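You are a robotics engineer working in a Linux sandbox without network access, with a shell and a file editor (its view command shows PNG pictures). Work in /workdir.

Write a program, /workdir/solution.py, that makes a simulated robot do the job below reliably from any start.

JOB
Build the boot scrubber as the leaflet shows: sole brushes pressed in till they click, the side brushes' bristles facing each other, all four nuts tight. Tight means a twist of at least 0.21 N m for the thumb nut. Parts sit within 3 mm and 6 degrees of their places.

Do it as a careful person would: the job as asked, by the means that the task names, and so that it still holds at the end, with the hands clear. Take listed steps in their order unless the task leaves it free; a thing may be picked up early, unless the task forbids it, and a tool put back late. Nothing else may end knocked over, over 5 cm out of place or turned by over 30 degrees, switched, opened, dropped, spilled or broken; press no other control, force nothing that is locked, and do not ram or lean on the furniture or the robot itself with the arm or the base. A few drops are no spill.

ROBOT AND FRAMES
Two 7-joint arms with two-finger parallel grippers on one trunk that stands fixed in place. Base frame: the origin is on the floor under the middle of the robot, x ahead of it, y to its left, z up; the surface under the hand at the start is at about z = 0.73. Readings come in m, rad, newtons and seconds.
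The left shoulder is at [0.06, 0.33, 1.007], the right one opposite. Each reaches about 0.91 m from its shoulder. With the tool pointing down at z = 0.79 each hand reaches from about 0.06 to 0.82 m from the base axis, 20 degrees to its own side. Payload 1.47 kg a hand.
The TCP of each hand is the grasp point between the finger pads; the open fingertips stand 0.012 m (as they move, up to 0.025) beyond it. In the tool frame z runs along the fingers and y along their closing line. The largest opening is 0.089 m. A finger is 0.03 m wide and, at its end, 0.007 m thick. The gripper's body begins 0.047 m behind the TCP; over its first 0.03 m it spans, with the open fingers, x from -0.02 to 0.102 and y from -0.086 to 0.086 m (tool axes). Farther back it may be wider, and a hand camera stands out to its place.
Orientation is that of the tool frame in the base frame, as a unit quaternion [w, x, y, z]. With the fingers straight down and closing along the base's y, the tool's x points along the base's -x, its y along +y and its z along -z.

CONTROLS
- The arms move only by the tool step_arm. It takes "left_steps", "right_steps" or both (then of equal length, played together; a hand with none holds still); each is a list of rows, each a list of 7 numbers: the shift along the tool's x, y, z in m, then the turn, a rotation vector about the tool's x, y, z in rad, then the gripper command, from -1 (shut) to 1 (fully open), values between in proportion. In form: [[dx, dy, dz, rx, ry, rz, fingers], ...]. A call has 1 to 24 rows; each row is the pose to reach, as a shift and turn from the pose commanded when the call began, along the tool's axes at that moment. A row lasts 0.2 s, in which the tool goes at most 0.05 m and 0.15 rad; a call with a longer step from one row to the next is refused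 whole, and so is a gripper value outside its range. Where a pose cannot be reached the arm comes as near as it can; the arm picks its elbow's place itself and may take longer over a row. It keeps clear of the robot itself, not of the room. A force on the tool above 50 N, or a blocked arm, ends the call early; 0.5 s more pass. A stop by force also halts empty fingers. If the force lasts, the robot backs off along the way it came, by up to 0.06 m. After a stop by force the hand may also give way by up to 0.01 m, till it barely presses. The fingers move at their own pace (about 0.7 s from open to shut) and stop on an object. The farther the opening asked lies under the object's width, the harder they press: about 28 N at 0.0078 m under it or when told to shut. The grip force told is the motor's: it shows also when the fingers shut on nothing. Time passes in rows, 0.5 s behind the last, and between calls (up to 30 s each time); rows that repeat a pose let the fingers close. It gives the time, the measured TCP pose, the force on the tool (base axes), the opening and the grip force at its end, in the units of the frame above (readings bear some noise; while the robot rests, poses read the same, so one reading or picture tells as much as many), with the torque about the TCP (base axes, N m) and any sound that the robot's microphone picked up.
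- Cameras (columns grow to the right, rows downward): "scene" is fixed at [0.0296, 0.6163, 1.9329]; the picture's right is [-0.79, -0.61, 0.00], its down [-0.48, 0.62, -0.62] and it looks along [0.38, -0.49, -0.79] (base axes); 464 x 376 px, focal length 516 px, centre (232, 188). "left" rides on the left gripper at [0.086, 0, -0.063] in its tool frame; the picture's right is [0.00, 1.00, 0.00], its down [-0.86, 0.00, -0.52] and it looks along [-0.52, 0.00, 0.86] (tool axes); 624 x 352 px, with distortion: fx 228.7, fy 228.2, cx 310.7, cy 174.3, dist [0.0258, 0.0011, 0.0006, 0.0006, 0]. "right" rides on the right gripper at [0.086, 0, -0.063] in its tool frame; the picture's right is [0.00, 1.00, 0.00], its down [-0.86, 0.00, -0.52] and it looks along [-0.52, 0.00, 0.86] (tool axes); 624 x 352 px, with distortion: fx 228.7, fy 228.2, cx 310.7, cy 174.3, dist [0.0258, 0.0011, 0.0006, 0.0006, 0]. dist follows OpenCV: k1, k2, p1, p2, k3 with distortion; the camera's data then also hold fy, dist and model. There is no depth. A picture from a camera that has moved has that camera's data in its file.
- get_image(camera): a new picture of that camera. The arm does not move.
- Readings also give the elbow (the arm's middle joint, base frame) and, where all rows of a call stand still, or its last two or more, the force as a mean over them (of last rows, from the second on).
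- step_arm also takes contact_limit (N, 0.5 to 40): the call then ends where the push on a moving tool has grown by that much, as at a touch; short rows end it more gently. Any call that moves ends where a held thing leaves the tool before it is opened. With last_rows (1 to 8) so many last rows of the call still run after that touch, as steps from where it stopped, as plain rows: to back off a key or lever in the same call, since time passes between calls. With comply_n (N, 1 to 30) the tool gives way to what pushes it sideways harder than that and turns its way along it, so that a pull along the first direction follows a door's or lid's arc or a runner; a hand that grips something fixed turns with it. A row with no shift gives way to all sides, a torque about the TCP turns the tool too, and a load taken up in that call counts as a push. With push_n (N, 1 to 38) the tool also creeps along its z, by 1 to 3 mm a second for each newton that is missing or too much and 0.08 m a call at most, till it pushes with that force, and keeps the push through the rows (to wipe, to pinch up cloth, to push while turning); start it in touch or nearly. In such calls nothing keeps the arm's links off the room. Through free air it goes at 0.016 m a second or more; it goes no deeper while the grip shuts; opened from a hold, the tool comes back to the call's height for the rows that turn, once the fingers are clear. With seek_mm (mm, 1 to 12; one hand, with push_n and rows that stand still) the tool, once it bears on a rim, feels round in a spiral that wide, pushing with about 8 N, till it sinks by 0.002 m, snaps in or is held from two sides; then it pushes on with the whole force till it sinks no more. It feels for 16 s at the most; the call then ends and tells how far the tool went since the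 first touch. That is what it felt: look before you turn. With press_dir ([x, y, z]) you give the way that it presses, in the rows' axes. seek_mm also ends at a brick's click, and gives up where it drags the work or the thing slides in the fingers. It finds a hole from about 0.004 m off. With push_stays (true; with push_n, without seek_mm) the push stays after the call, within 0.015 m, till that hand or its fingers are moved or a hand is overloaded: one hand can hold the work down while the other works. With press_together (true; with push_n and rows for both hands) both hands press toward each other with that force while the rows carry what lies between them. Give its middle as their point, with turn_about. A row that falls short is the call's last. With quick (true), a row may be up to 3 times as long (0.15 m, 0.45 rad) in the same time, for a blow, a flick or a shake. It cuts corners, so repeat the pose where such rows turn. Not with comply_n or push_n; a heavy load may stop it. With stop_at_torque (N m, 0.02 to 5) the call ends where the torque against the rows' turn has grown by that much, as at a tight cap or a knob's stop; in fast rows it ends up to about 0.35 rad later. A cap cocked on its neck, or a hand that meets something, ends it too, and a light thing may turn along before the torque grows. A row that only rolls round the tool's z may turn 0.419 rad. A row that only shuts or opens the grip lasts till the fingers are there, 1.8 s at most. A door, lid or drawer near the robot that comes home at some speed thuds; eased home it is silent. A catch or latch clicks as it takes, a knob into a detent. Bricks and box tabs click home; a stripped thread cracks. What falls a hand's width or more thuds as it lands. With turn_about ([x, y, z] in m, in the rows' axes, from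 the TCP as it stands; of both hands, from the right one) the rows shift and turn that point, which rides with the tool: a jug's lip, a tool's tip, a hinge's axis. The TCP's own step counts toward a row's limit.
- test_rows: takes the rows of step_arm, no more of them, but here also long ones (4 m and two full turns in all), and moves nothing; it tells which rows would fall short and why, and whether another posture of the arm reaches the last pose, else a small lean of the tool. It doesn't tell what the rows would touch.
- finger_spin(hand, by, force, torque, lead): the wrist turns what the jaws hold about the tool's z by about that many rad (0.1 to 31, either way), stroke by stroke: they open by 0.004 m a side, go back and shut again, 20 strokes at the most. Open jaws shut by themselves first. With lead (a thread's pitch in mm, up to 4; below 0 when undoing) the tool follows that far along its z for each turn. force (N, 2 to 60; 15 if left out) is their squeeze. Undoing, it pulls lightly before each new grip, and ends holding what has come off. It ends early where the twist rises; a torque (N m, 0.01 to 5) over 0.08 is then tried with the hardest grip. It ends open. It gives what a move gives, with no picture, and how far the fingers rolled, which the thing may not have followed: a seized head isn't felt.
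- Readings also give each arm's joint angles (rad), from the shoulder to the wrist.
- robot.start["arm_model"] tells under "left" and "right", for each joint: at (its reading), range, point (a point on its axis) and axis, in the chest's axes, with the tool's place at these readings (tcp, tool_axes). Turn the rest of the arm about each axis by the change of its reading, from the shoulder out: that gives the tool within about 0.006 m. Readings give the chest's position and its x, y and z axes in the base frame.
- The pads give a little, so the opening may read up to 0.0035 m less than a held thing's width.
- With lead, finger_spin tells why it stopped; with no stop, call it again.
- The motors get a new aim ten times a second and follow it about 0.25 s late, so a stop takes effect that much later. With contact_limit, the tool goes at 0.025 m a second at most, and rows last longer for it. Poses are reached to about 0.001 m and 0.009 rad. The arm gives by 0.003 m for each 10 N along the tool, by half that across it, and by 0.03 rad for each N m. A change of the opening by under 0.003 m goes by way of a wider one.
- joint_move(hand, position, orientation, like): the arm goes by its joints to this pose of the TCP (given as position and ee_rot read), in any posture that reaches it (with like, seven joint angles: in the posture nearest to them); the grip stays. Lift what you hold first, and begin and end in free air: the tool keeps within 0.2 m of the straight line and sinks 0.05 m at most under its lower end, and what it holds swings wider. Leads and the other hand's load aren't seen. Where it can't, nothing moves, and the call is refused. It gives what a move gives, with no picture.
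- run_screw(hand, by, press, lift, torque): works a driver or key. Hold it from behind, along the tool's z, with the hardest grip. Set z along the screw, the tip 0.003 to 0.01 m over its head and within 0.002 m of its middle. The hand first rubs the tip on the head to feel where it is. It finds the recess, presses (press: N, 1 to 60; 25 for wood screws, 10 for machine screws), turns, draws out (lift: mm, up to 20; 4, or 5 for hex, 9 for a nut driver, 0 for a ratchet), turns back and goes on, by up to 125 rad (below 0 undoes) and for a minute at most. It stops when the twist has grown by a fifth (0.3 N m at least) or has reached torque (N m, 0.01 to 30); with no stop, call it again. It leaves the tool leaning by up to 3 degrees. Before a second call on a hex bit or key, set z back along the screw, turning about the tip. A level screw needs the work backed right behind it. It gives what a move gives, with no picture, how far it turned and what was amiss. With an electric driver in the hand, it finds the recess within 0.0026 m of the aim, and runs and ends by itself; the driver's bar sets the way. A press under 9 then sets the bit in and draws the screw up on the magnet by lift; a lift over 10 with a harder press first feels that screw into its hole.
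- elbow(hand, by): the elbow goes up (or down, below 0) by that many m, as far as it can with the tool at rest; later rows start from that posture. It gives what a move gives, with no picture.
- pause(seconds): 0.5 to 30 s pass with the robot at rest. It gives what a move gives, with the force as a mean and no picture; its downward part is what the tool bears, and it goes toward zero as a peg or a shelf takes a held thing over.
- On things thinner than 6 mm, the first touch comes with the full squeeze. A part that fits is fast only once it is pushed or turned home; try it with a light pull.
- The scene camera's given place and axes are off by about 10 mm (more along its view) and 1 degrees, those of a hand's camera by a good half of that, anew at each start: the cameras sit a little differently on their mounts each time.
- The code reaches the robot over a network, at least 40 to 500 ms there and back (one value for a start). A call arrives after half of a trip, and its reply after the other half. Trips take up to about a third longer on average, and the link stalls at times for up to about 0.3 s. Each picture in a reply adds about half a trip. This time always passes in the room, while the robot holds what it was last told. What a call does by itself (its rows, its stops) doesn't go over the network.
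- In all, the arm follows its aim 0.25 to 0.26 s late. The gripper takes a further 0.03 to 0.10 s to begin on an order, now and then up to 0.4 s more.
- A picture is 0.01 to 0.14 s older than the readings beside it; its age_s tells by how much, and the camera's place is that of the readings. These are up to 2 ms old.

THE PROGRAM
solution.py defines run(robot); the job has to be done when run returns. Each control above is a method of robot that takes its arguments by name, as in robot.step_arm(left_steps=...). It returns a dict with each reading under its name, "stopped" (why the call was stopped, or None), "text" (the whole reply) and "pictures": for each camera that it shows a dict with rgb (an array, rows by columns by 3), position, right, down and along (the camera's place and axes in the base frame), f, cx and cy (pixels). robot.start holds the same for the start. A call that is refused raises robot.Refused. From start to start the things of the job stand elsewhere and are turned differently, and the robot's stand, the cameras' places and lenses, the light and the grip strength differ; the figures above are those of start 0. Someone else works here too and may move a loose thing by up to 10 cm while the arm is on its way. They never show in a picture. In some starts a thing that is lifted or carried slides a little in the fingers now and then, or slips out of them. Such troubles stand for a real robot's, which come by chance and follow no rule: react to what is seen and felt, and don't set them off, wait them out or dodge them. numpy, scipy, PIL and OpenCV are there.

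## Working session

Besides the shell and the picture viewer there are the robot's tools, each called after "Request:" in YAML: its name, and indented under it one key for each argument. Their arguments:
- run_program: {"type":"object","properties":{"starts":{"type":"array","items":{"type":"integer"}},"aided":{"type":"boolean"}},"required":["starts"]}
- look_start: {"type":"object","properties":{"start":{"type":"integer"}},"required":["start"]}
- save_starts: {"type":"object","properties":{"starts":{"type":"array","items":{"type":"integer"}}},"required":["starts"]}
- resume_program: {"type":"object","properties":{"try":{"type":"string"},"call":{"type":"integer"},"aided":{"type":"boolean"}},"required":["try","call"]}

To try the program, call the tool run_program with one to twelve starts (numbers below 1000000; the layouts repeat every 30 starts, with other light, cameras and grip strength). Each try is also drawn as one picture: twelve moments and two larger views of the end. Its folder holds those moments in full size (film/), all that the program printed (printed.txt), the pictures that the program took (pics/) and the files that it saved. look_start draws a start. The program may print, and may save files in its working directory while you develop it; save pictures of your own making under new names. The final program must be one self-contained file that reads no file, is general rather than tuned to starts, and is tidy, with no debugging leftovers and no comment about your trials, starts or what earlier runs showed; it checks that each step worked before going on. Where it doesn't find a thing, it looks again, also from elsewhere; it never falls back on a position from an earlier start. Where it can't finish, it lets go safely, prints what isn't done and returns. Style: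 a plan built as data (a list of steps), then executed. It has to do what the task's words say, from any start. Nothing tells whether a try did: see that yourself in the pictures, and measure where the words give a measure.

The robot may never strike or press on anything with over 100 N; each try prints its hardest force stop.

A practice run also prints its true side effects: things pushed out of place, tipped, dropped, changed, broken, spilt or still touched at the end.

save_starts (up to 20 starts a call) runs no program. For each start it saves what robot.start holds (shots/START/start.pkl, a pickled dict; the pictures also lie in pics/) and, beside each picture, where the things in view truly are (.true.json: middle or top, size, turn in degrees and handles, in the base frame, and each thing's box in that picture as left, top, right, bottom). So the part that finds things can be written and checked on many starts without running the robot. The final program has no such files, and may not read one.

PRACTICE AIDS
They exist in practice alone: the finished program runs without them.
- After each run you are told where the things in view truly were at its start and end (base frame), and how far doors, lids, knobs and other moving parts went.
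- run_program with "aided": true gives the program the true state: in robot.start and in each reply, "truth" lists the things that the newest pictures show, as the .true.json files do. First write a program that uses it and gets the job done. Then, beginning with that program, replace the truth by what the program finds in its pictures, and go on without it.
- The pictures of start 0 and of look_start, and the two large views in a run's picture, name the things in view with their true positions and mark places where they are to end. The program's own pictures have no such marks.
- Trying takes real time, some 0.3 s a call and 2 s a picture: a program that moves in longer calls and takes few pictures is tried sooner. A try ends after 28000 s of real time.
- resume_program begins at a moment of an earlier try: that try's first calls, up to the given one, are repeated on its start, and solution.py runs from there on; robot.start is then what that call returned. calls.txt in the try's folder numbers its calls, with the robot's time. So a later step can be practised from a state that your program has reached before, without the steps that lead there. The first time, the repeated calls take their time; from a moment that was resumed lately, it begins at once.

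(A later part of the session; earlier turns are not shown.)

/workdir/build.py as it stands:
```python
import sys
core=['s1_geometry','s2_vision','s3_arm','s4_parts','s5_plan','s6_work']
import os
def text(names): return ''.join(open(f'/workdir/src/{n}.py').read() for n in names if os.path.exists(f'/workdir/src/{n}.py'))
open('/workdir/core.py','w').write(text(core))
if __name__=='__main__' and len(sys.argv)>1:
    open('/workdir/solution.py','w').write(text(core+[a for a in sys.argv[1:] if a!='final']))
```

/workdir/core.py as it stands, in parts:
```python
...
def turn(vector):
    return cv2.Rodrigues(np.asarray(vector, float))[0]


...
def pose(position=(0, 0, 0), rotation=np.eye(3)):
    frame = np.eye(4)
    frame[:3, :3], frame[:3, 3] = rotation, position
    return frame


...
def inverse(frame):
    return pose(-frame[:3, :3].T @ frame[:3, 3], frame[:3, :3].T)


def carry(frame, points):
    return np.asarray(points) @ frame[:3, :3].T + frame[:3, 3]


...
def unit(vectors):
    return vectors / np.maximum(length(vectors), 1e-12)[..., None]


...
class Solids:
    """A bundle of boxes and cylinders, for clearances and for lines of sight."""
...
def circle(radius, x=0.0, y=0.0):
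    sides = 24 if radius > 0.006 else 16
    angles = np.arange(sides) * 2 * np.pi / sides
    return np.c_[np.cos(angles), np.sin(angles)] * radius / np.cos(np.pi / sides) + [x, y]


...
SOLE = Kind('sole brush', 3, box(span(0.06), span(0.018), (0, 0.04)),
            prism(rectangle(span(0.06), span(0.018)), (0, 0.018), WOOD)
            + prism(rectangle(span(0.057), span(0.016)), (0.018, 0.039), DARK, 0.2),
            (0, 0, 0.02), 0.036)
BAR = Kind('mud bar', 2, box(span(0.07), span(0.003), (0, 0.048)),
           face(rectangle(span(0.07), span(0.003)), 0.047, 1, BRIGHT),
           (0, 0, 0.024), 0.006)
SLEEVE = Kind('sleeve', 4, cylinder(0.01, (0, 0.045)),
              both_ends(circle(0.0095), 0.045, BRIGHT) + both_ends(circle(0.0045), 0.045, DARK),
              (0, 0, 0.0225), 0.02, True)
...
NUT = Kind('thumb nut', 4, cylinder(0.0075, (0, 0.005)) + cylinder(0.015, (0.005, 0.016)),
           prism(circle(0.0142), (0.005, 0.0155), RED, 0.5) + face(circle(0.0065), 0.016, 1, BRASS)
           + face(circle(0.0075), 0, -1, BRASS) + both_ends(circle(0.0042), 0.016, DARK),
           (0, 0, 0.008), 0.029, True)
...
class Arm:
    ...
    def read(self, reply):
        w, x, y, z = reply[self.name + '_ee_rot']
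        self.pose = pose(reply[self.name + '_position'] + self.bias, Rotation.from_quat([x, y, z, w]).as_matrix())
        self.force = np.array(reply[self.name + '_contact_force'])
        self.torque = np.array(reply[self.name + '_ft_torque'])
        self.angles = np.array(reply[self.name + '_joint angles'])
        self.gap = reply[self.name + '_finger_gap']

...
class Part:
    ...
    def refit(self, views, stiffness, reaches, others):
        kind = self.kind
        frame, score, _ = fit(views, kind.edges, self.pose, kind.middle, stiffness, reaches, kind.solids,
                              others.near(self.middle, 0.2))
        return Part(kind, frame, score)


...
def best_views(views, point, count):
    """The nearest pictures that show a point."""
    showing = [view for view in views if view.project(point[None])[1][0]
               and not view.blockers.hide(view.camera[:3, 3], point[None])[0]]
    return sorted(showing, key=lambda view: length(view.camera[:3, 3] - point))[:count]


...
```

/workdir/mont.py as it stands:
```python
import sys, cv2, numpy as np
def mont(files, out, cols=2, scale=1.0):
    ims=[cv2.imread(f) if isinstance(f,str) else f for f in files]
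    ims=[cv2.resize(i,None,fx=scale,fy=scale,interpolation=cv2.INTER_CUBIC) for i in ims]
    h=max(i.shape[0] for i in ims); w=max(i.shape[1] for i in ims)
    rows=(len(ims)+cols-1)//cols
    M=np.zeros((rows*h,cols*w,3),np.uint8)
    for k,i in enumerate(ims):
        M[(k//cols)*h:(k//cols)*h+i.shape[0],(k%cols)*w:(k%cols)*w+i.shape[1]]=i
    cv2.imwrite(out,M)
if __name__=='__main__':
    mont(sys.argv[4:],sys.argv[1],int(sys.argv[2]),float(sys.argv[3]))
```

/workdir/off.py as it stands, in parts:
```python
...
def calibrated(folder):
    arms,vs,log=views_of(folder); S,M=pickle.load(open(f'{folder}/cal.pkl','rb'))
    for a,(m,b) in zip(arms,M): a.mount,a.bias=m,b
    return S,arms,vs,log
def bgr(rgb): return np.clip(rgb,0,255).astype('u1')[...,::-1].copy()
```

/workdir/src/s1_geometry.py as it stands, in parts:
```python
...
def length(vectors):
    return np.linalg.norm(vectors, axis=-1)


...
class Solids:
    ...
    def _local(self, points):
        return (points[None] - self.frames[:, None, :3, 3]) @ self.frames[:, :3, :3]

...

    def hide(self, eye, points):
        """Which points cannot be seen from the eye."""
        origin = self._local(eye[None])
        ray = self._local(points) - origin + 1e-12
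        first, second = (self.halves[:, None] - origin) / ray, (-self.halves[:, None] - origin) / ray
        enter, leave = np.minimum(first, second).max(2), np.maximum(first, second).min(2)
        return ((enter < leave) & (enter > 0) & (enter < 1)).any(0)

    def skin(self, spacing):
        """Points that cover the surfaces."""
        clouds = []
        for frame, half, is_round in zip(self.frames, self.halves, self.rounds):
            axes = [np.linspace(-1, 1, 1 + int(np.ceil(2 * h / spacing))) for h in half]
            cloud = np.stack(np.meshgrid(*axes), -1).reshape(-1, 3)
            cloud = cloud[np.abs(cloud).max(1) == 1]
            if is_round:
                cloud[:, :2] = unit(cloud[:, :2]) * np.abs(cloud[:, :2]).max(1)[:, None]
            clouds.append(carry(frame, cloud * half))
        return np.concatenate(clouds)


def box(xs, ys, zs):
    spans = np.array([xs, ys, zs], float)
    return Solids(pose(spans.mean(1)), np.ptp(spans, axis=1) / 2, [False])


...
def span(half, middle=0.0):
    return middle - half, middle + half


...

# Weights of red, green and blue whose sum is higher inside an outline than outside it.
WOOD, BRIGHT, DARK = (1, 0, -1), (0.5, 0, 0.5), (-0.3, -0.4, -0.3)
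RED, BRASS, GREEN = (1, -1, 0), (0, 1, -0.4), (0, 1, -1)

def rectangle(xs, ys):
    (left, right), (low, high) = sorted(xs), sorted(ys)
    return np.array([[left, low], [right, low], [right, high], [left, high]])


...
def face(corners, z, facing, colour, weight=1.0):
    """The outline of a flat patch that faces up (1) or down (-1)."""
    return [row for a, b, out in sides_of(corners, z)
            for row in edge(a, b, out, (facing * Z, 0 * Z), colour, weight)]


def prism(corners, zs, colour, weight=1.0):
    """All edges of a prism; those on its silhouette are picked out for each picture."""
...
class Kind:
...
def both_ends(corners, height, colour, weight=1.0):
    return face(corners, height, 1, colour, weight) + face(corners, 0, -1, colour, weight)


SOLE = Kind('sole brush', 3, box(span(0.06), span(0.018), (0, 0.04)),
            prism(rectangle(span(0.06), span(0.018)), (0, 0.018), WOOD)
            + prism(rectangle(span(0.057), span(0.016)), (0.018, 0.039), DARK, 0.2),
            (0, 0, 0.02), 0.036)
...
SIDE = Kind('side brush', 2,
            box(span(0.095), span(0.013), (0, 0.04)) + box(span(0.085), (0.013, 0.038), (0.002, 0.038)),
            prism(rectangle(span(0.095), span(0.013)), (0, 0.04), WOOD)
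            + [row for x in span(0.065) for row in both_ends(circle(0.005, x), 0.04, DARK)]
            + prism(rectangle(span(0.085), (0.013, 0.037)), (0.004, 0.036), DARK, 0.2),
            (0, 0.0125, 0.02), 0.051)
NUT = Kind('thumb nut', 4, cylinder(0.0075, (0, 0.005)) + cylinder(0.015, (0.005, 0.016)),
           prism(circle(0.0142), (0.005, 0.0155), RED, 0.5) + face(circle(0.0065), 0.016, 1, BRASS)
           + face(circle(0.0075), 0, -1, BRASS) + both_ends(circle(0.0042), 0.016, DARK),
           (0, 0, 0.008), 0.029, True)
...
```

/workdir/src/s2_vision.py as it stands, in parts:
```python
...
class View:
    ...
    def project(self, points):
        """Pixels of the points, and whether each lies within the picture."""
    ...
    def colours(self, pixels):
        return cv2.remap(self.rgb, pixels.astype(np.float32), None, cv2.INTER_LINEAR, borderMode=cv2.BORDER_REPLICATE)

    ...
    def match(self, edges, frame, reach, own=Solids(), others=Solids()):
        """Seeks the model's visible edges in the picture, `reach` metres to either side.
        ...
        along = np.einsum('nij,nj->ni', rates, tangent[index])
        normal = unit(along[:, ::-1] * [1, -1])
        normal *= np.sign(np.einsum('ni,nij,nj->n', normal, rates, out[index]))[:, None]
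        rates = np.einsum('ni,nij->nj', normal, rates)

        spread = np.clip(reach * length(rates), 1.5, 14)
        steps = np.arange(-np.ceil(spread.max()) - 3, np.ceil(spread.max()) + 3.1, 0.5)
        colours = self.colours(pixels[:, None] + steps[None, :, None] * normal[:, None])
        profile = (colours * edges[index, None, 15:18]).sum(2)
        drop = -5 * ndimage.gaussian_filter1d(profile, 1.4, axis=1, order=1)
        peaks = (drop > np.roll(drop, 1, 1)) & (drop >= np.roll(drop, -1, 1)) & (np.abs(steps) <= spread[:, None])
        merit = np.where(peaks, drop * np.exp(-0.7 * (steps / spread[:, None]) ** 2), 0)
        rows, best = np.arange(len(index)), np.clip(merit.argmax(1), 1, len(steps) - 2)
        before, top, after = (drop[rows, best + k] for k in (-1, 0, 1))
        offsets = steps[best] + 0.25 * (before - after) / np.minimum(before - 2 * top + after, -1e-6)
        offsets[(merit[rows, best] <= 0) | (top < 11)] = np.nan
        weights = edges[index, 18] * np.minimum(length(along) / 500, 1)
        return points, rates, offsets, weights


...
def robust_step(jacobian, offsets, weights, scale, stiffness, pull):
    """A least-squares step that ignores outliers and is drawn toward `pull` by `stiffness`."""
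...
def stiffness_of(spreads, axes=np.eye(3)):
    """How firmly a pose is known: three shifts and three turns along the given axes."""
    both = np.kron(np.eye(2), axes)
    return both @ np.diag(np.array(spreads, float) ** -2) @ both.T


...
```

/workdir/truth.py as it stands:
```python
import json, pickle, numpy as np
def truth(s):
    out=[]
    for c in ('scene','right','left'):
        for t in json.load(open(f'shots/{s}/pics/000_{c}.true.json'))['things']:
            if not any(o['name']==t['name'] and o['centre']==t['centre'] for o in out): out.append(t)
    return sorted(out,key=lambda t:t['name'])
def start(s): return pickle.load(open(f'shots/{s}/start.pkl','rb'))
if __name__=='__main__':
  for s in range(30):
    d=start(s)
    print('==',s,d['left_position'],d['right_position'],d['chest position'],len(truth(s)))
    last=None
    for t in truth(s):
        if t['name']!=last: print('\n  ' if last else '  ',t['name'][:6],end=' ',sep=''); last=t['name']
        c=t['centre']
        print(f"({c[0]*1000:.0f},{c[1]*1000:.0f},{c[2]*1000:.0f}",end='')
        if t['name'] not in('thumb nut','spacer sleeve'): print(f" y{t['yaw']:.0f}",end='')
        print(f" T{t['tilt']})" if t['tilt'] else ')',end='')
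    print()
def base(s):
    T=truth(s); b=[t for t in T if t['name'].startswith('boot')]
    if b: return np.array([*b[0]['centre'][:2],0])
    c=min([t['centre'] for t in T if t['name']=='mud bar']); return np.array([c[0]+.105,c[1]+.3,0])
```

```bash
cd /workdir; cat >> off.py <<'E'
def crop(v,P,items,half=.03,size=380):
    u,ok=v.project(P[None]); u=u[0]; r=half*v.focal[0]/carry(inverse(v.camera),P)[2]; k=size/2/r
    M=np.array([[k,0,size/2-k*u[0]],[0,k,size/2-k*u[1]]]); im=cv2.warpAffine(bgr(v.rgb),M,(size,size),flags=cv2.INTER_CUBIC)
    for edges,T,own,others in items:
        Q,g,o,w=v.match(edges,T,.002,own,others)
        if len(Q):
            for q,oo in zip(v.project(Q)[0]@M[:,:2].T+M[:,2],o):
                cv2.circle(im,tuple(np.round(q*16).astype(int)),24,(255,0,255) if np.isnan(oo) else (0,255,0) if abs(oo)<1 else (0,255,255),-1,cv2.LINE_AA,4)
    return im
NAME={'sole brush':'sole brush','mud bar':'mud bar','sleeve':'spacer sleeve','side brush':'side brush','thumb nut':'thumb nut'}
E
cat > /tmp/a.py <<'E'
import sys; sys.path.insert(0,'/workdir')
from off import *
from truth import truth
ims=[]
for s,k,i,half in ((4,SOLE,0,.08),(4,NUT,1,.025),(0,NUT,2,.025)):
    S,arms,vs,log=calibrated(f'runs/008_start{s}'); sv=[v for v in vs if v.tag in('survey','cal')]
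    t=[x for x in truth(s) if x['name']==NAME[k.name] and not x['tilt']][i]; print(t)
    T=pose(np.array(t['centre'])+[.0003,.0006,0],turn(Z*np.radians(t['yaw']+(90 if k is SOLE else 0))))@pose(-k.middle)
    for v in best_views(sv,np.array(t['centre']),5): ims.append(crop(v,np.array(t['centre']),[(k.edges,T,k.solids,Solids())],half))
    while len(ims)%5: ims.append(ims[-1]*0)
mont(ims,'v/a.png',5,1)
E
python /tmp/a.py
```

```text
{'name': 'sole brush', 'centre': [0.38, 0.225, 0.762], 'size': [0.12, 0.036, 0.04], 'yaw': -90.0, 'tilt': 0, 'foot_top_z': [0.742, 0.782], 'box': [98, 227, 143, 258]}
{'name': 'thumb nut', 'centre': [0.273, -0.105, 0.75], 'size': [0.03, 0.03, 0.016], 'yaw': 4.0, 'tilt': 0, 'foot_top_z': [0.742, 0.758], 'box': [244, 221, 256, 233]}
{'name': 'thumb nut', 'centre': [0.415, -0.191, 0.75], 'size': [0.03, 0.03, 0.016], 'yaw': 0.0, 'tilt': 0, 'foot_top_z': [0.742, 0.758], 'box': [290, 203, 301, 213]}
```

View /workdir/v/a.png

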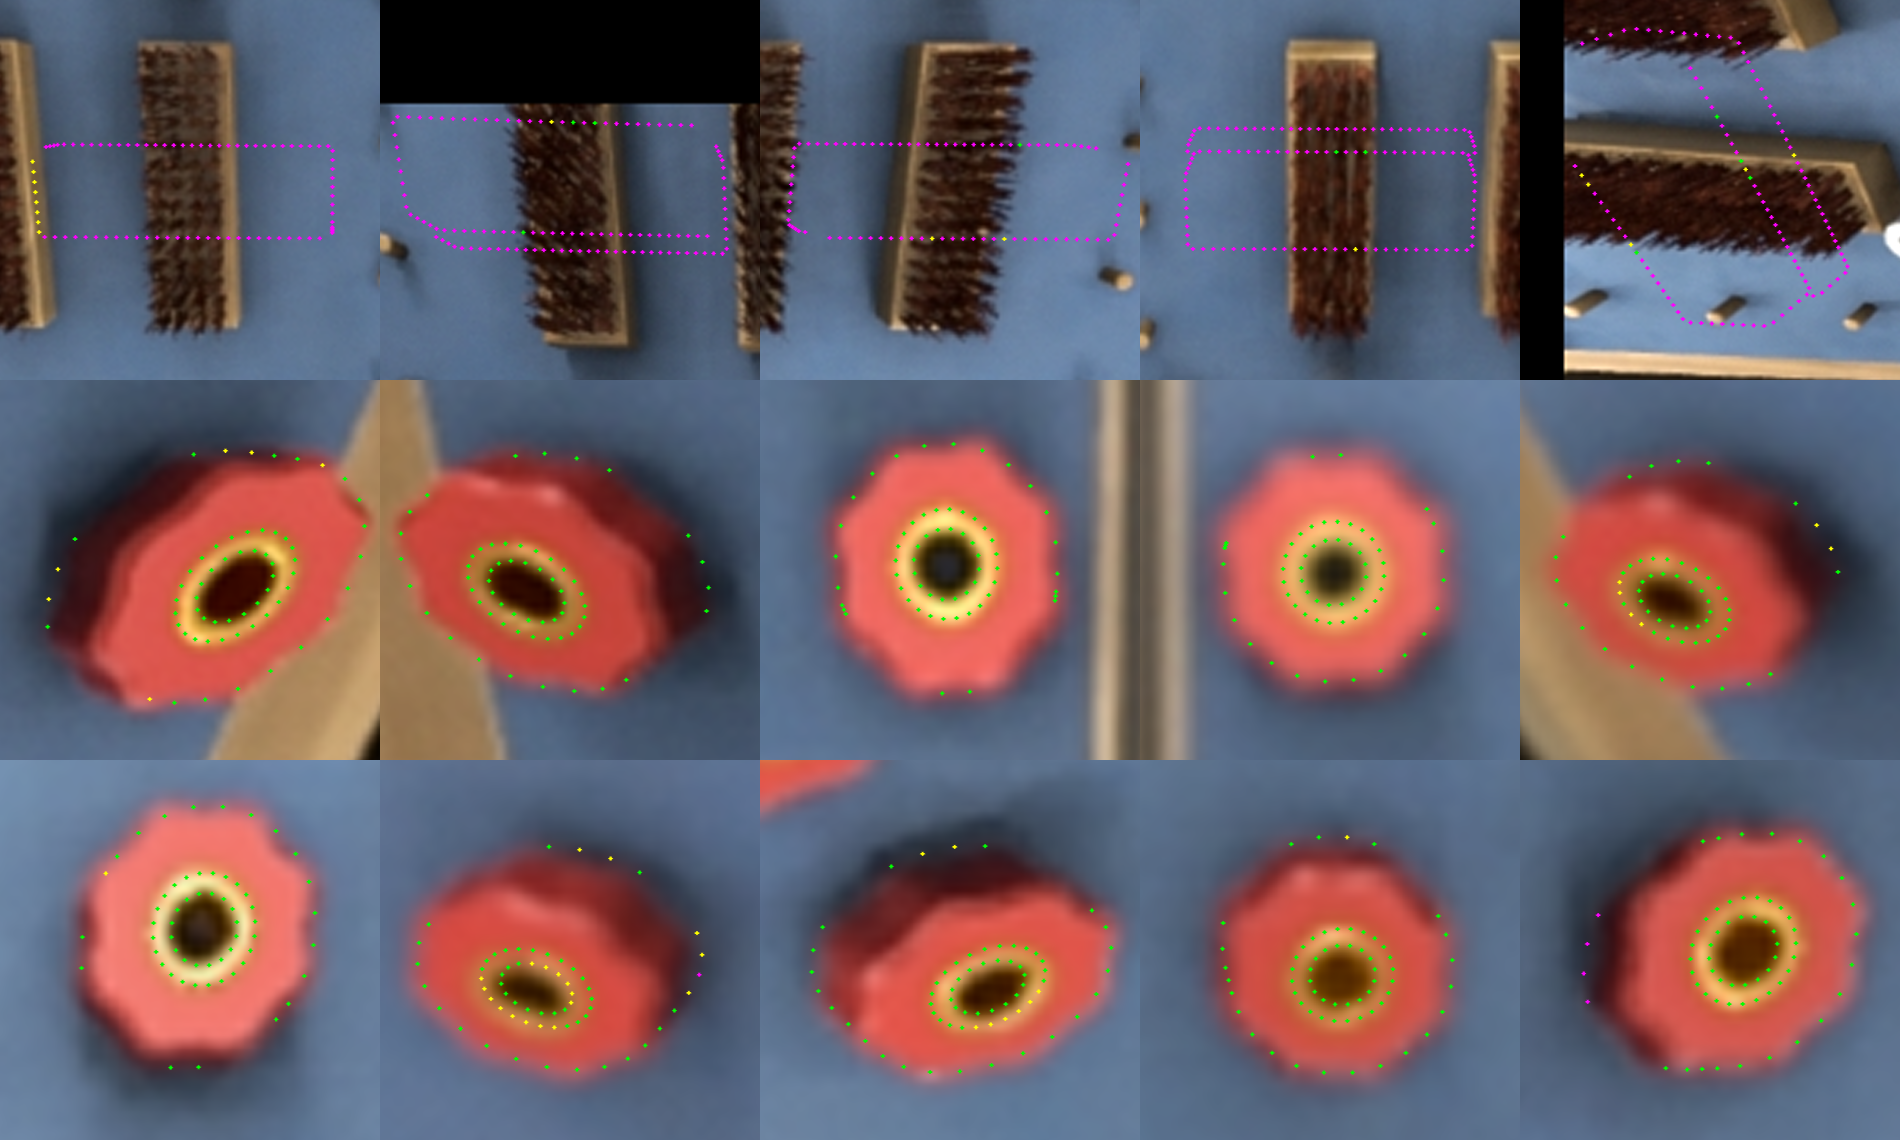

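```bash
cd /workdir; python - <<'E'
s=open('src/s1_geometry.py').read()
i=s.index('    def hide('); j=s.index('    def skin(')
s=s[:i]+'''    def hide(self, eye, points):
        """Which points cannot be seen from the eye."""
        origin = self._local(eye[None])
        ray = self._local(points) - origin + 1e-12
        first, second = (self.halves[:, None] - origin) / ray, (-self.halves[:, None] - origin) / ray
        enter, leave = np.minimum(first, second).max(2), np.maximum(first, second).min(2)
        origin, ray = origin[self.rounds, :, :2], ray[self.rounds, :, :2]
        nearest = np.clip(-(origin * ray).sum(2) / (ray * ray).sum(2), enter[self.rounds], leave[self.rounds])
        hit = (enter < leave) & (enter > 0) & (enter < 1)
        hit[self.rounds] &= length(origin + np.minimum(nearest, 1)[..., None] * ray) < self.halves[self.rounds, :1]
        return hit.any(0)

'''+s[j:]
s=s.replace('''           prism(circle(0.0142), (0.005, 0.0155), RED, 0.5) + face(circle(0.0065), 0.016, 1, BRASS)
           + face(circle(0.0075), 0, -1, BRASS) + both_ends(circle(0.0042), 0.016, DARK),''','''           prism(circle(0.0142), (0.006, 0.0155), RED, 0.3) + both_ends(circle(0.0042), 0.016, DARK)
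           + face(circle(0.0138), 0.016, 1, RED) + face(circle(0.0138), 0.005, -1, RED)
           + face(circle(0.0065), 0.016, 1, BRASS) + face(circle(0.0075), 0, -1, BRASS),''')
open('src/s1_geometry.py','w').write(s)
E
cat > /tmp/a.py <<'E'
import sys; sys.path.insert(0,'/workdir')
from off import *
from truth import truth
ims=[]
for s,k,i,half in ((4,SOLE,0,.075),(5,SOLE,1,.075),(1,SIDE,0,.11)):
    S,arms,vs,log=calibrated(f'runs/008_start{s}'); sv=[v for v in vs if v.tag in('survey','cal')]
    t=[x for x in truth(s) if x['name']==NAME[k.name] and not x['tilt']][i]; print(t)
    T=pose(np.array(t['centre'])+[.0003,.0006,0],turn(Z*np.radians(t['yaw']-(90 if k is SIDE else 0))))@pose(-k.middle)
    for v in best_views(sv,np.array(t['centre']),4): ims.append(crop(v,np.array(t['centre']),[(k.edges,T,k.solids,Solids())],half,470))
    while len(ims)%4: ims.append(ims[-1]*0)
mont(ims,'v/a.png',4,1)
E
python /tmp/a.py
```

```text
{'name': 'sole brush', 'centre': [0.38, 0.225, 0.762], 'size': [0.12, 0.036, 0.04], 'yaw': -90.0, 'tilt': 0, 'foot_top_z': [0.742, 0.782], 'box': [98, 227, 143, 258]}
{'name': 'sole brush', 'centre': [0.465, 0.175, 0.762], 'size': [0.12, 0.036, 0.04], 'yaw': -90.0, 'tilt': 0, 'foot_top_z': [0.742, 0.782], 'box': [110, 118, 161, 153]}
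{'name': 'side brush', 'centre': [0.548, -0.235, 0.762], 'size': [0.051, 0.19, 0.04], 'yaw': 0.0, 'tilt': 0, 'foot_top_z': [0.742, 0.782], 'box': [314, 184, 397, 202]}
```

View /workdir/v/a.png

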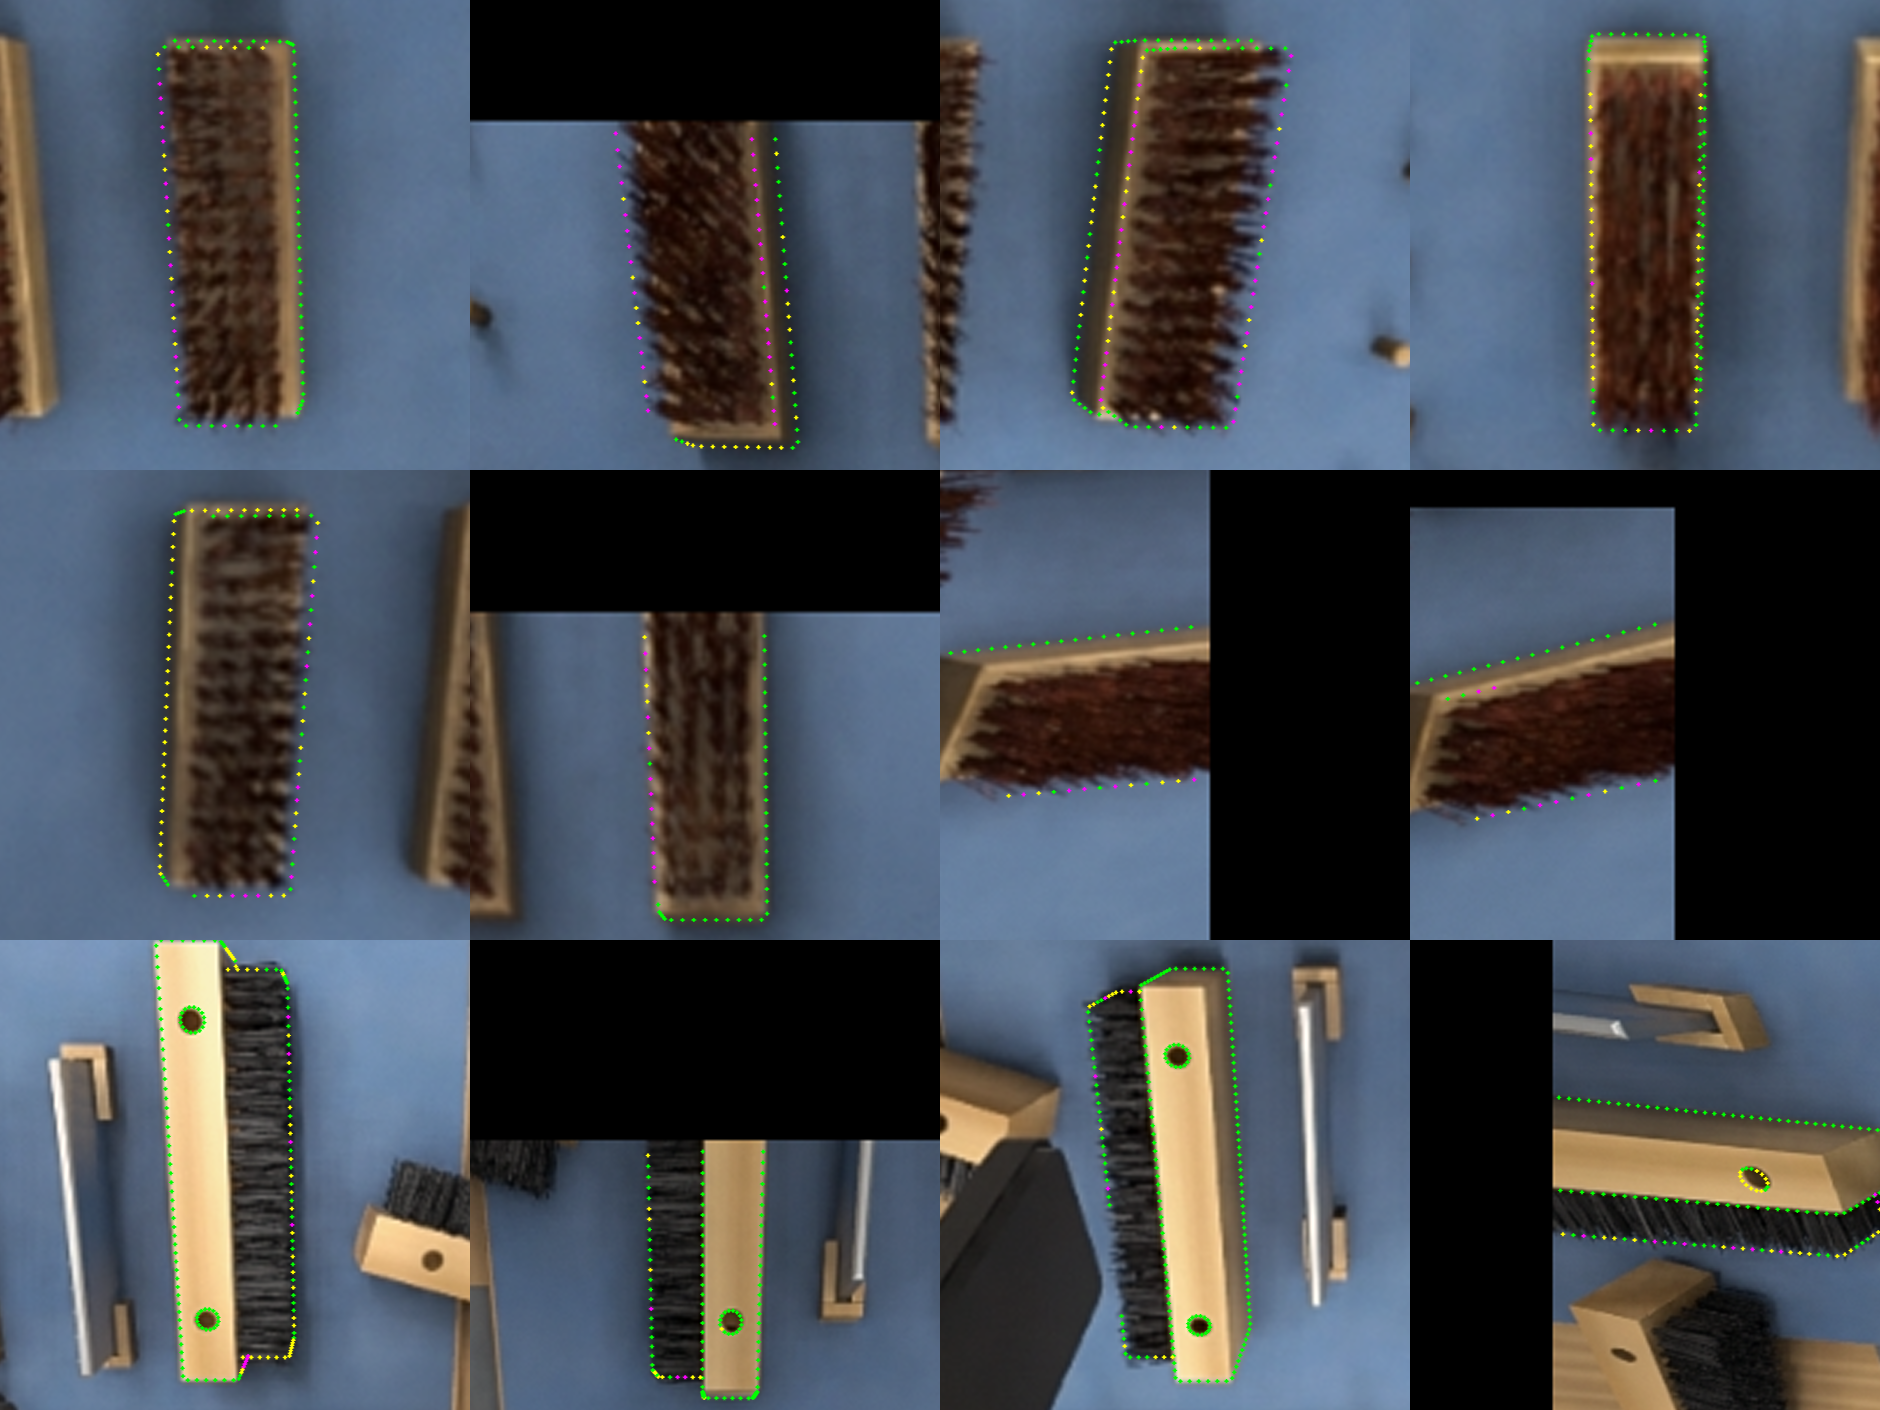

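```bash
cd /workdir; python - <<'E'
s=open('src/s1_geometry.py').read()
s=s.replace('''# Weights of red, green and blue whose sum is higher inside an outline than outside it.
WOOD, BRIGHT, DARK = (1, 0, -1), (0.5, 0, 0.5), (-0.3, -0.4, -0.3)
RED, BRASS, GREEN = (1, -1, 0), (0, 1, -0.4), (0, 1, -1)''','''# Weights of red, green, blue and warmth of hue whose sum is higher inside an outline than outside.
WOOD, WARM, BRIGHT, DARK = (1, 0, -1, 0), (0, 0, 0, 1), (0.5, 0, 0.5, 0), (-0.3, -0.4, -0.3, 0)
RED, BRASS, GREEN = (1, -1, 0, 0), (0, 1, -0.4, 0), (0, 1, -1, 0)''')
s=s.replace('''            prism(rectangle(span(0.06), span(0.018)), (0, 0.018), WOOD)
            + prism(rectangle(span(0.057), span(0.016)), (0.018, 0.039), DARK, 0.2),''','''            prism(rectangle(span(0.06), span(0.018)), (0, 0.018), WARM)
            + face(rectangle(span(0.0595), span(0.0175)), 0.018, 1, WOOD, 0.5)
            + prism(rectangle(span(0.056), span(0.014)), (0.018, 0.039), DARK, 0.2),''')
s=s.replace("SOLE = Kind('sole brush', 3, box(span(0.06), span(0.018), (0, 0.04)),","SOLE = Kind('sole brush', 3,\n            box(span(0.06), span(0.018), (0, 0.018)) + box(span(0.057), span(0.016), (0.018, 0.04)),")
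s=s.replace('''            prism(rectangle(span(0.095), span(0.013)), (0, 0.04), WOOD)
''','''            prism(rectangle(span(0.095), span(0.013)), (0, 0.04), WOOD, 0.5)
            + both_ends(rectangle(span(0.0947), span(0.0127)), 0.04, WOOD, 0.5)
''')
s=s.replace("both_ends(circle(0.005, x), 0.04, DARK)]","both_ends(circle(0.005, x), 0.04, DARK, 2)]")
open('src/s1_geometry.py','w').write(s)
s=open('src/s2_vision.py').read()
s=s.replace("        profile = (colours * edges[index, None, 15:18]).sum(2)\n","""        warmth = 350 * (colours[..., 0] - colours[..., 2]) / (colours.sum(2) + 60)
        profile = (np.dstack([colours, warmth]) * edges[index, None, 15:19]).sum(2)
""").replace("edges[index, 18]","edges[index, 19]")
open('src/s2_vision.py','w').write(s)
E
cat > /tmp/a.py <<'E'
import sys; sys.path.insert(0,'/workdir')
from off import *
from truth import truth
for s in range(0,12,2):
    S,arms,vs,log=calibrated(f'runs/008_start{s}'); sv=[v for v in vs if v.tag in('survey','cal')]
    for k in (SOLE,SIDE,NUT):
      out=[]
      for t in [x for x in truth(s) if x['name']==NAME[k.name] and not x['tilt']]:
        for flip in ((0,np.pi) if k is NUT else (0,)):
            T=pose(np.array(t['centre'])+S[:3,3]-__import__('truth').base(s),turn(Z*np.radians(t['yaw']-(90 if k is SIDE else 0)))@turn(flip*X))@pose(-k.middle)
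            p0=Part(k,T); p=p0.refit(best_views(sv,p0.middle,6),stiffness_of([0.002, 0.002, 0.001] + [0.1 if k.is_round else 0.015] * 3),(.003,.002,.0015,.0015),Solids())
            e=(p.middle-p0.middle)*1e3
            out.append('[%.2f %.1f,%.1f,%.1f T%.0f]'%(p.score,*e,np.degrees(p.tilt)) if not flip else '(%.2f)'%p.score)
      print(s,k.name[:4],*out)
E
python /tmp/a.py
```

```text
0 sole [0.69 0.1,0.0,2.7 T1] [0.67 -0.5,0.4,2.2 T1] [0.66 -0.1,0.5,2.1 T1]
0 side [0.84 -0.1,0.1,0.8 T1]
0 thum [0.74 -0.1,-0.2,0.4 T4] (0.63) [0.73 -0.4,-0.7,-0.0 T4] (0.55) [0.78 -0.0,-0.0,0.4 T3] (0.64) [0.77 -0.1,-0.1,0.4 T4] (0.70)
2 sole [0.66 0.1,-0.0,2.7 T1] [0.67 -0.4,0.2,1.2 T3] [0.60 0.1,0.1,1.7 T1]
2 side [0.83 -0.1,-0.1,0.8 T1]
2 thum [0.79 -0.3,-0.4,0.3 T3] (0.65) [0.73 -0.0,-0.1,0.5 T4] (0.65) [0.66 0.1,-0.3,0.6 T3] (0.56) [0.74 -0.5,-0.3,0.3 T4] (0.57)
4 sole [0.68 -0.2,-0.0,2.5 T1] [0.65 -0.1,-0.3,2.0 T0] [0.69 -0.5,-0.3,3.1 T1]
4 side [0.79 -0.2,0.0,1.2 T1] [0.80 0.0,-0.1,0.5 T1]
4 thum [0.72 -0.1,0.1,0.5 T4] (0.62) [0.75 -0.3,0.1,0.1 T3] (0.61) [0.69 0.3,0.1,0.7 T5] (0.59)
6 sole [0.63 0.7,-0.1,2.9 T4] [0.67 -0.3,0.2,2.2 T1] [0.68 -0.4,0.1,2.7 T1]
6 side [0.87 -0.1,-0.3,0.6 T1] [0.82 0.6,-0.5,0.0 T1]
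6 thum [0.81 -0.4,-0.2,0.3 T4] (0.66) [0.77 -0.2,-0.4,0.2 T2] (0.56) [0.74 -0.1,-0.5,0.1 T4] (0.61) [0.79 -0.3,-0.2,0.5 T4] (0.68)
8 sole [0.64 0.1,-0.2,2.7 T0] [0.64 -0.5,-0.4,2.6 T1] [0.71 -0.2,-0.3,1.6 T4]
8 side [0.87 -0.0,-0.1,1.1 T1]
8 thum [0.74 -0.7,-0.0,-0.1 T3] (0.61) [0.77 0.1,-0.3,0.4 T2] (0.59) [0.79 0.2,-0.7,1.0 T6] (0.67)
10 sole [0.68 -0.2,0.0,2.7 T1] [0.58 0.5,-0.7,3.1 T2] [0.68 -0.5,-0.2,3.3 T1]
10 side [0.83 -0.2,-0.2,0.7 T0]
10 thum [0.73 -0.1,-0.4,0.2 T7] (0.65) [0.68 -0.3,-0.7,-0.3 T4] (0.54) [0.58 -0.0,-0.3,0.3 T5] (0.56) [0.73 0.1,-0.8,0.4 T5] (0.65)
```

```bash
cd /workdir; cat > /tmp/a.py <<'E'
import sys; sys.path.insert(0,'/workdir')
from off import *
from truth import truth,base
D={}
for s in range(0,12):
    S,arms,vs,log=calibrated(f'runs/008_start{s}'); sv=[v for v in vs if v.tag in('survey','cal')]
    for k in (SOLE,SIDE,NUT,SLEEVE,BAR):
      E=k.edges; key=[(round(e[2],4) if abs(e[5])<.5 else 'vert',tuple(e[15:]),bool(e[12:15].any()),('x' if abs(e[6])>abs(e[7]) else 'y+' if e[7]>0 else 'y-') if not k.is_round else round(np.hypot(*e[:2]),3)) for e in E]
      for t in [x for x in truth(s) if x['name']==NAME[k.name] and not x['tilt']]:
        T=pose(np.array(t['centre'])+S[:3,3]-base(s),turn(Z*np.radians(t['yaw']-(90 if k is SIDE or (k is BAR and t['size'][1]>.1) else 0))))@pose(-k.middle)
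        for v in best_views(sv,np.array(t['centre']),5):
            for g in set(key):
                Eg=E[[q==g for q in key]]; P,r,o,w=v.match(Eg,T,.003,k.solids)
                if not len(P): continue
                idx=length(P[:,None]-carry(T,Eg[:,:3])[None]).argmin(1); out=unit(Eg[idx,6:9]*[1,1,0])@T[:3,:3].T
                D.setdefault((k.name,)+g,[]).append(np.c_[(r*out).sum(1),r[:,2],o])
for g,L in sorted(D.items(),key=str):
    A=np.concatenate(L); st=robust_step(A[:,:2],A[:,2],np.ones(len(A)),.6,np.eye(2)*1e4,np.zeros(2)); res=A[:,2]-A[:,:2]@st
    print(g[0],g[1],np.array(g[2]),g[3:],'n',len(A),'found %.2f'%np.mean(~np.isnan(res)),'out,z',(st*1e3).round(1),'mad %.2f'%np.nanmedian(np.abs(res)))
E
python /tmp/a.py | sed 's/np.float64//g'
```

```text
mud bar 0.047 [0.5 0.  0.5 0.  1. ] (False, 'x') n 402 found 0.98 out,z [-0.3  0. ] mad 0.35
mud bar 0.047 [0.5 0.  0.5 0.  1. ] (False, 'y+') n 3625 found 1.00 out,z [-0.7  0.1] mad 0.21
mud bar 0.047 [0.5 0.  0.5 0.  1. ] (False, 'y-') n 3617 found 1.00 out,z [-0.7  0.6] mad 0.23
side brush vert [-0.3 -0.4 -0.3  0.   0.2] (True, 'y+') n 552 found 0.93 out,z [1. 0.] mad 0.58
side brush vert [-0.3 -0.4 -0.3  0.   0.2] (True, 'y-') n 36 found 0.92 out,z [ 0.4 -0. ] mad 0.78
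side brush vert [ 1.   0.  -1.   0.   0.5] (True, 'y+') n 638 found 0.92 out,z [-0.6  0. ] mad 0.28
side brush vert [ 1.   0.  -1.   0.   0.5] (True, 'y-') n 518 found 0.99 out,z [-0.2  0. ] mad 0.19
side brush 0.0 [ 1.   0.  -1.   0.   0.5] (True, 'x') n 284 found 1.00 out,z [-0.3  1.1] mad 0.15
side brush 0.0 [ 1.   0.  -1.   0.   0.5] (True, 'y+') n 63 found 0.73 out,z [-1.4  0.1] mad 0.23
side brush 0.0 [ 1.   0.  -1.   0.   0.5] (True, 'y-') n 1517 found 0.99 out,z [0.3 1.6] mad 0.20
side brush 0.004 [-0.3 -0.4 -0.3  0.   0.2] (True, 'x') n 236 found 0.71 out,z [2.3 4.1] mad 0.48
side brush 0.004 [-0.3 -0.4 -0.3  0.   0.2] (True, 'y+') n 1034 found 0.94 out,z [ 1.2 -0. ] mad 0.39
side brush 0.036 [-0.3 -0.4 -0.3  0.   0.2] (True, 'x') n 398 found 0.83 out,z [1.8 0.4] mad 0.57
side brush 0.036 [-0.3 -0.4 -0.3  0.   0.2] (True, 'y+') n 1541 found 0.92 out,z [ 0.8 -1.2] mad 0.63
side brush 0.036 [-0.3 -0.4 -0.3  0.   0.2] (True, 'y-') n 310 found 0.83 out,z [-0.6  4.7] mad 0.19
side brush 0.04 [-0.3 -0.4 -0.3  0.   2. ] (False, 'x') n 948 found 1.00 out,z [-0.5  0.7] mad 0.22
side brush 0.04 [-0.3 -0.4 -0.3  0.   2. ] (False, 'y+') n 475 found 1.00 out,z [-0.7  0.4] mad 0.21
side brush 0.04 [-0.3 -0.4 -0.3  0.   2. ] (False, 'y-') n 473 found 1.00 out,z [-0.3  0.6] mad 0.25
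side brush 0.04 [ 1.   0.  -1.   0.   0.5] (False, 'x') n 685 found 0.92 out,z [0.5 0.6] mad 0.27
side brush 0.04 [ 1.   0.  -1.   0.   0.5] (False, 'y+') n 2898 found 1.00 out,z [0.7 0.2] mad 0.30
side brush 0.04 [ 1.   0.  -1.   0.   0.5] (False, 'y-') n 2843 found 0.98 out,z [0.8 0.3] mad 0.23
side brush 0.04 [ 1.   0.  -1.   0.   0.5] (True, 'x') n 405 found 0.93 out,z [0.1 0.4] mad 0.18
side brush 0.04 [ 1.   0.  -1.   0.   0.5] (True, 'y+') n 1697 found 1.00 out,z [0.2 0.7] mad 0.28
side brush 0.04 [ 1.   0.  -1.   0.   0.5] (True, 'y-') n 1523 found 0.97 out,z [ 0.7 -0.1] mad 0.17
sleeve 0.045 [-0.3 -0.4 -0.3  0.   1. ] (False, (0.004)) n 3528 found 1.00 out,z [-0.4  1. ] mad 0.20
sleeve 0.045 [0.5 0.  0.5 0.  1. ] (False, (0.01)) n 5259 found 1.00 out,z [0.3 0.7] mad 0.20
sole brush vert [-0.3 -0.4 -0.3  0.   0.2] (True, 'y+') n 644 found 0.97 out,z [-0.1  0. ] mad 0.78
sole brush vert [-0.3 -0.4 -0.3  0.   0.2] (True, 'y-') n 551 found 1.00 out,z [-0.5  0. ] mad 0.37
sole brush vert [0. 0. 0. 1. 1.] (True, 'y+') n 564 found 0.98 out,z [-0.6  0. ] mad 0.38
sole brush vert [0. 0. 0. 1. 1.] (True, 'y-') n 512 found 0.96 out,z [-0.5  0. ] mad 0.37
sole brush 0.0 [0. 0. 0. 1. 1.] (True, 'x') n 1068 found 0.94 out,z [-0.2  2.7] mad 0.22
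sole brush 0.0 [0. 0. 0. 1. 1.] (True, 'y+') n 1786 found 0.99 out,z [-0.3  2.7] mad 0.29
sole brush 0.0 [0. 0. 0. 1. 1.] (True, 'y-') n 2101 found 0.99 out,z [0.1 3.2] mad 0.20
sole brush 0.018 [-0.3 -0.4 -0.3  0.   0.2] (True, 'x') n 839 found 0.96 out,z [-0.6 -0. ] mad 0.73
sole brush 0.018 [-0.3 -0.4 -0.3  0.   0.2] (True, 'y+') n 1066 found 0.94 out,z [-1.3 -0.9] mad 0.90
sole brush 0.018 [-0.3 -0.4 -0.3  0.   0.2] (True, 'y-') n 1306 found 0.96 out,z [-0.5  1.4] mad 0.72
sole brush 0.018 [0. 0. 0. 1. 1.] (True, 'x') n 679 found 0.99 out,z [0.5 1.1] mad 0.32
sole brush 0.018 [0. 0. 0. 1. 1.] (True, 'y+') n 1042 found 0.99 out,z [0.5 0.8] mad 0.29
sole brush 0.018 [0. 0. 0. 1. 1.] (True, 'y-') n 1244 found 0.98 out,z [0.6 0.7] mad 0.39
sole brush 0.018 [ 1.   0.  -1.   0.   0.5] (False, 'x') n 1714 found 0.88 out,z [1.1 1.3] mad 0.29
sole brush 0.018 [ 1.   0.  -1.   0.   0.5] (False, 'y+') n 2750 found 0.95 out,z [1.1 1. ] mad 0.25
sole brush 0.018 [ 1.   0.  -1.   0.   0.5] (False, 'y-') n 3218 found 0.83 out,z [1.1 0.6] mad 0.28
sole brush 0.039 [-0.3 -0.4 -0.3  0.   0.2] (True, 'x') n 1075 found 0.95 out,z [-0.4 -0. ] mad 0.64
sole brush 0.039 [-0.3 -0.4 -0.3  0.   0.2] (True, 'y+') n 2598 found 0.95 out,z [ 0.1 -0.7] mad 0.64
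sole brush 0.039 [-0.3 -0.4 -0.3  0.   0.2] (True, 'y-') n 2349 found 0.93 out,z [ 0.1 -0.8] mad 0.61
thumb nut vert [ 1.  -1.   0.   0.   0.3] (True, (0.014)) n 839 found 0.97 out,z [0.3 0. ] mad 0.29
thumb nut 0.006 [ 1.  -1.   0.   0.   0.3] (True, (0.014)) n 2422 found 0.84 out,z [-0.3  0.5] mad 0.36
thumb nut 0.0155 [ 1.  -1.   0.   0.   0.3] (True, (0.014)) n 2607 found 0.99 out,z [0.4 0.1] mad 0.26
thumb nut 0.016 [-0.3 -0.4 -0.3  0.   1. ] (False, (0.004)) n 3380 found 0.99 out,z [-0.4  0.7] mad 0.21
thumb nut 0.016 [ 0.   1.  -0.4  0.   1. ] (False, (0.006)) n 4423 found 0.95 out,z [0.6 0.6] mad 0.26
thumb nut 0.016 [ 0.   1.  -0.4  0.   1. ] (False, (0.007)) n 632 found 0.95 out,z [0.6 0.6] mad 0.25
thumb nut 0.016 [ 1. -1.  0.  0.  1.] (False, (0.014)) n 5010 found 0.95 out,z [ 1.  -0.7] mad 0.32
```

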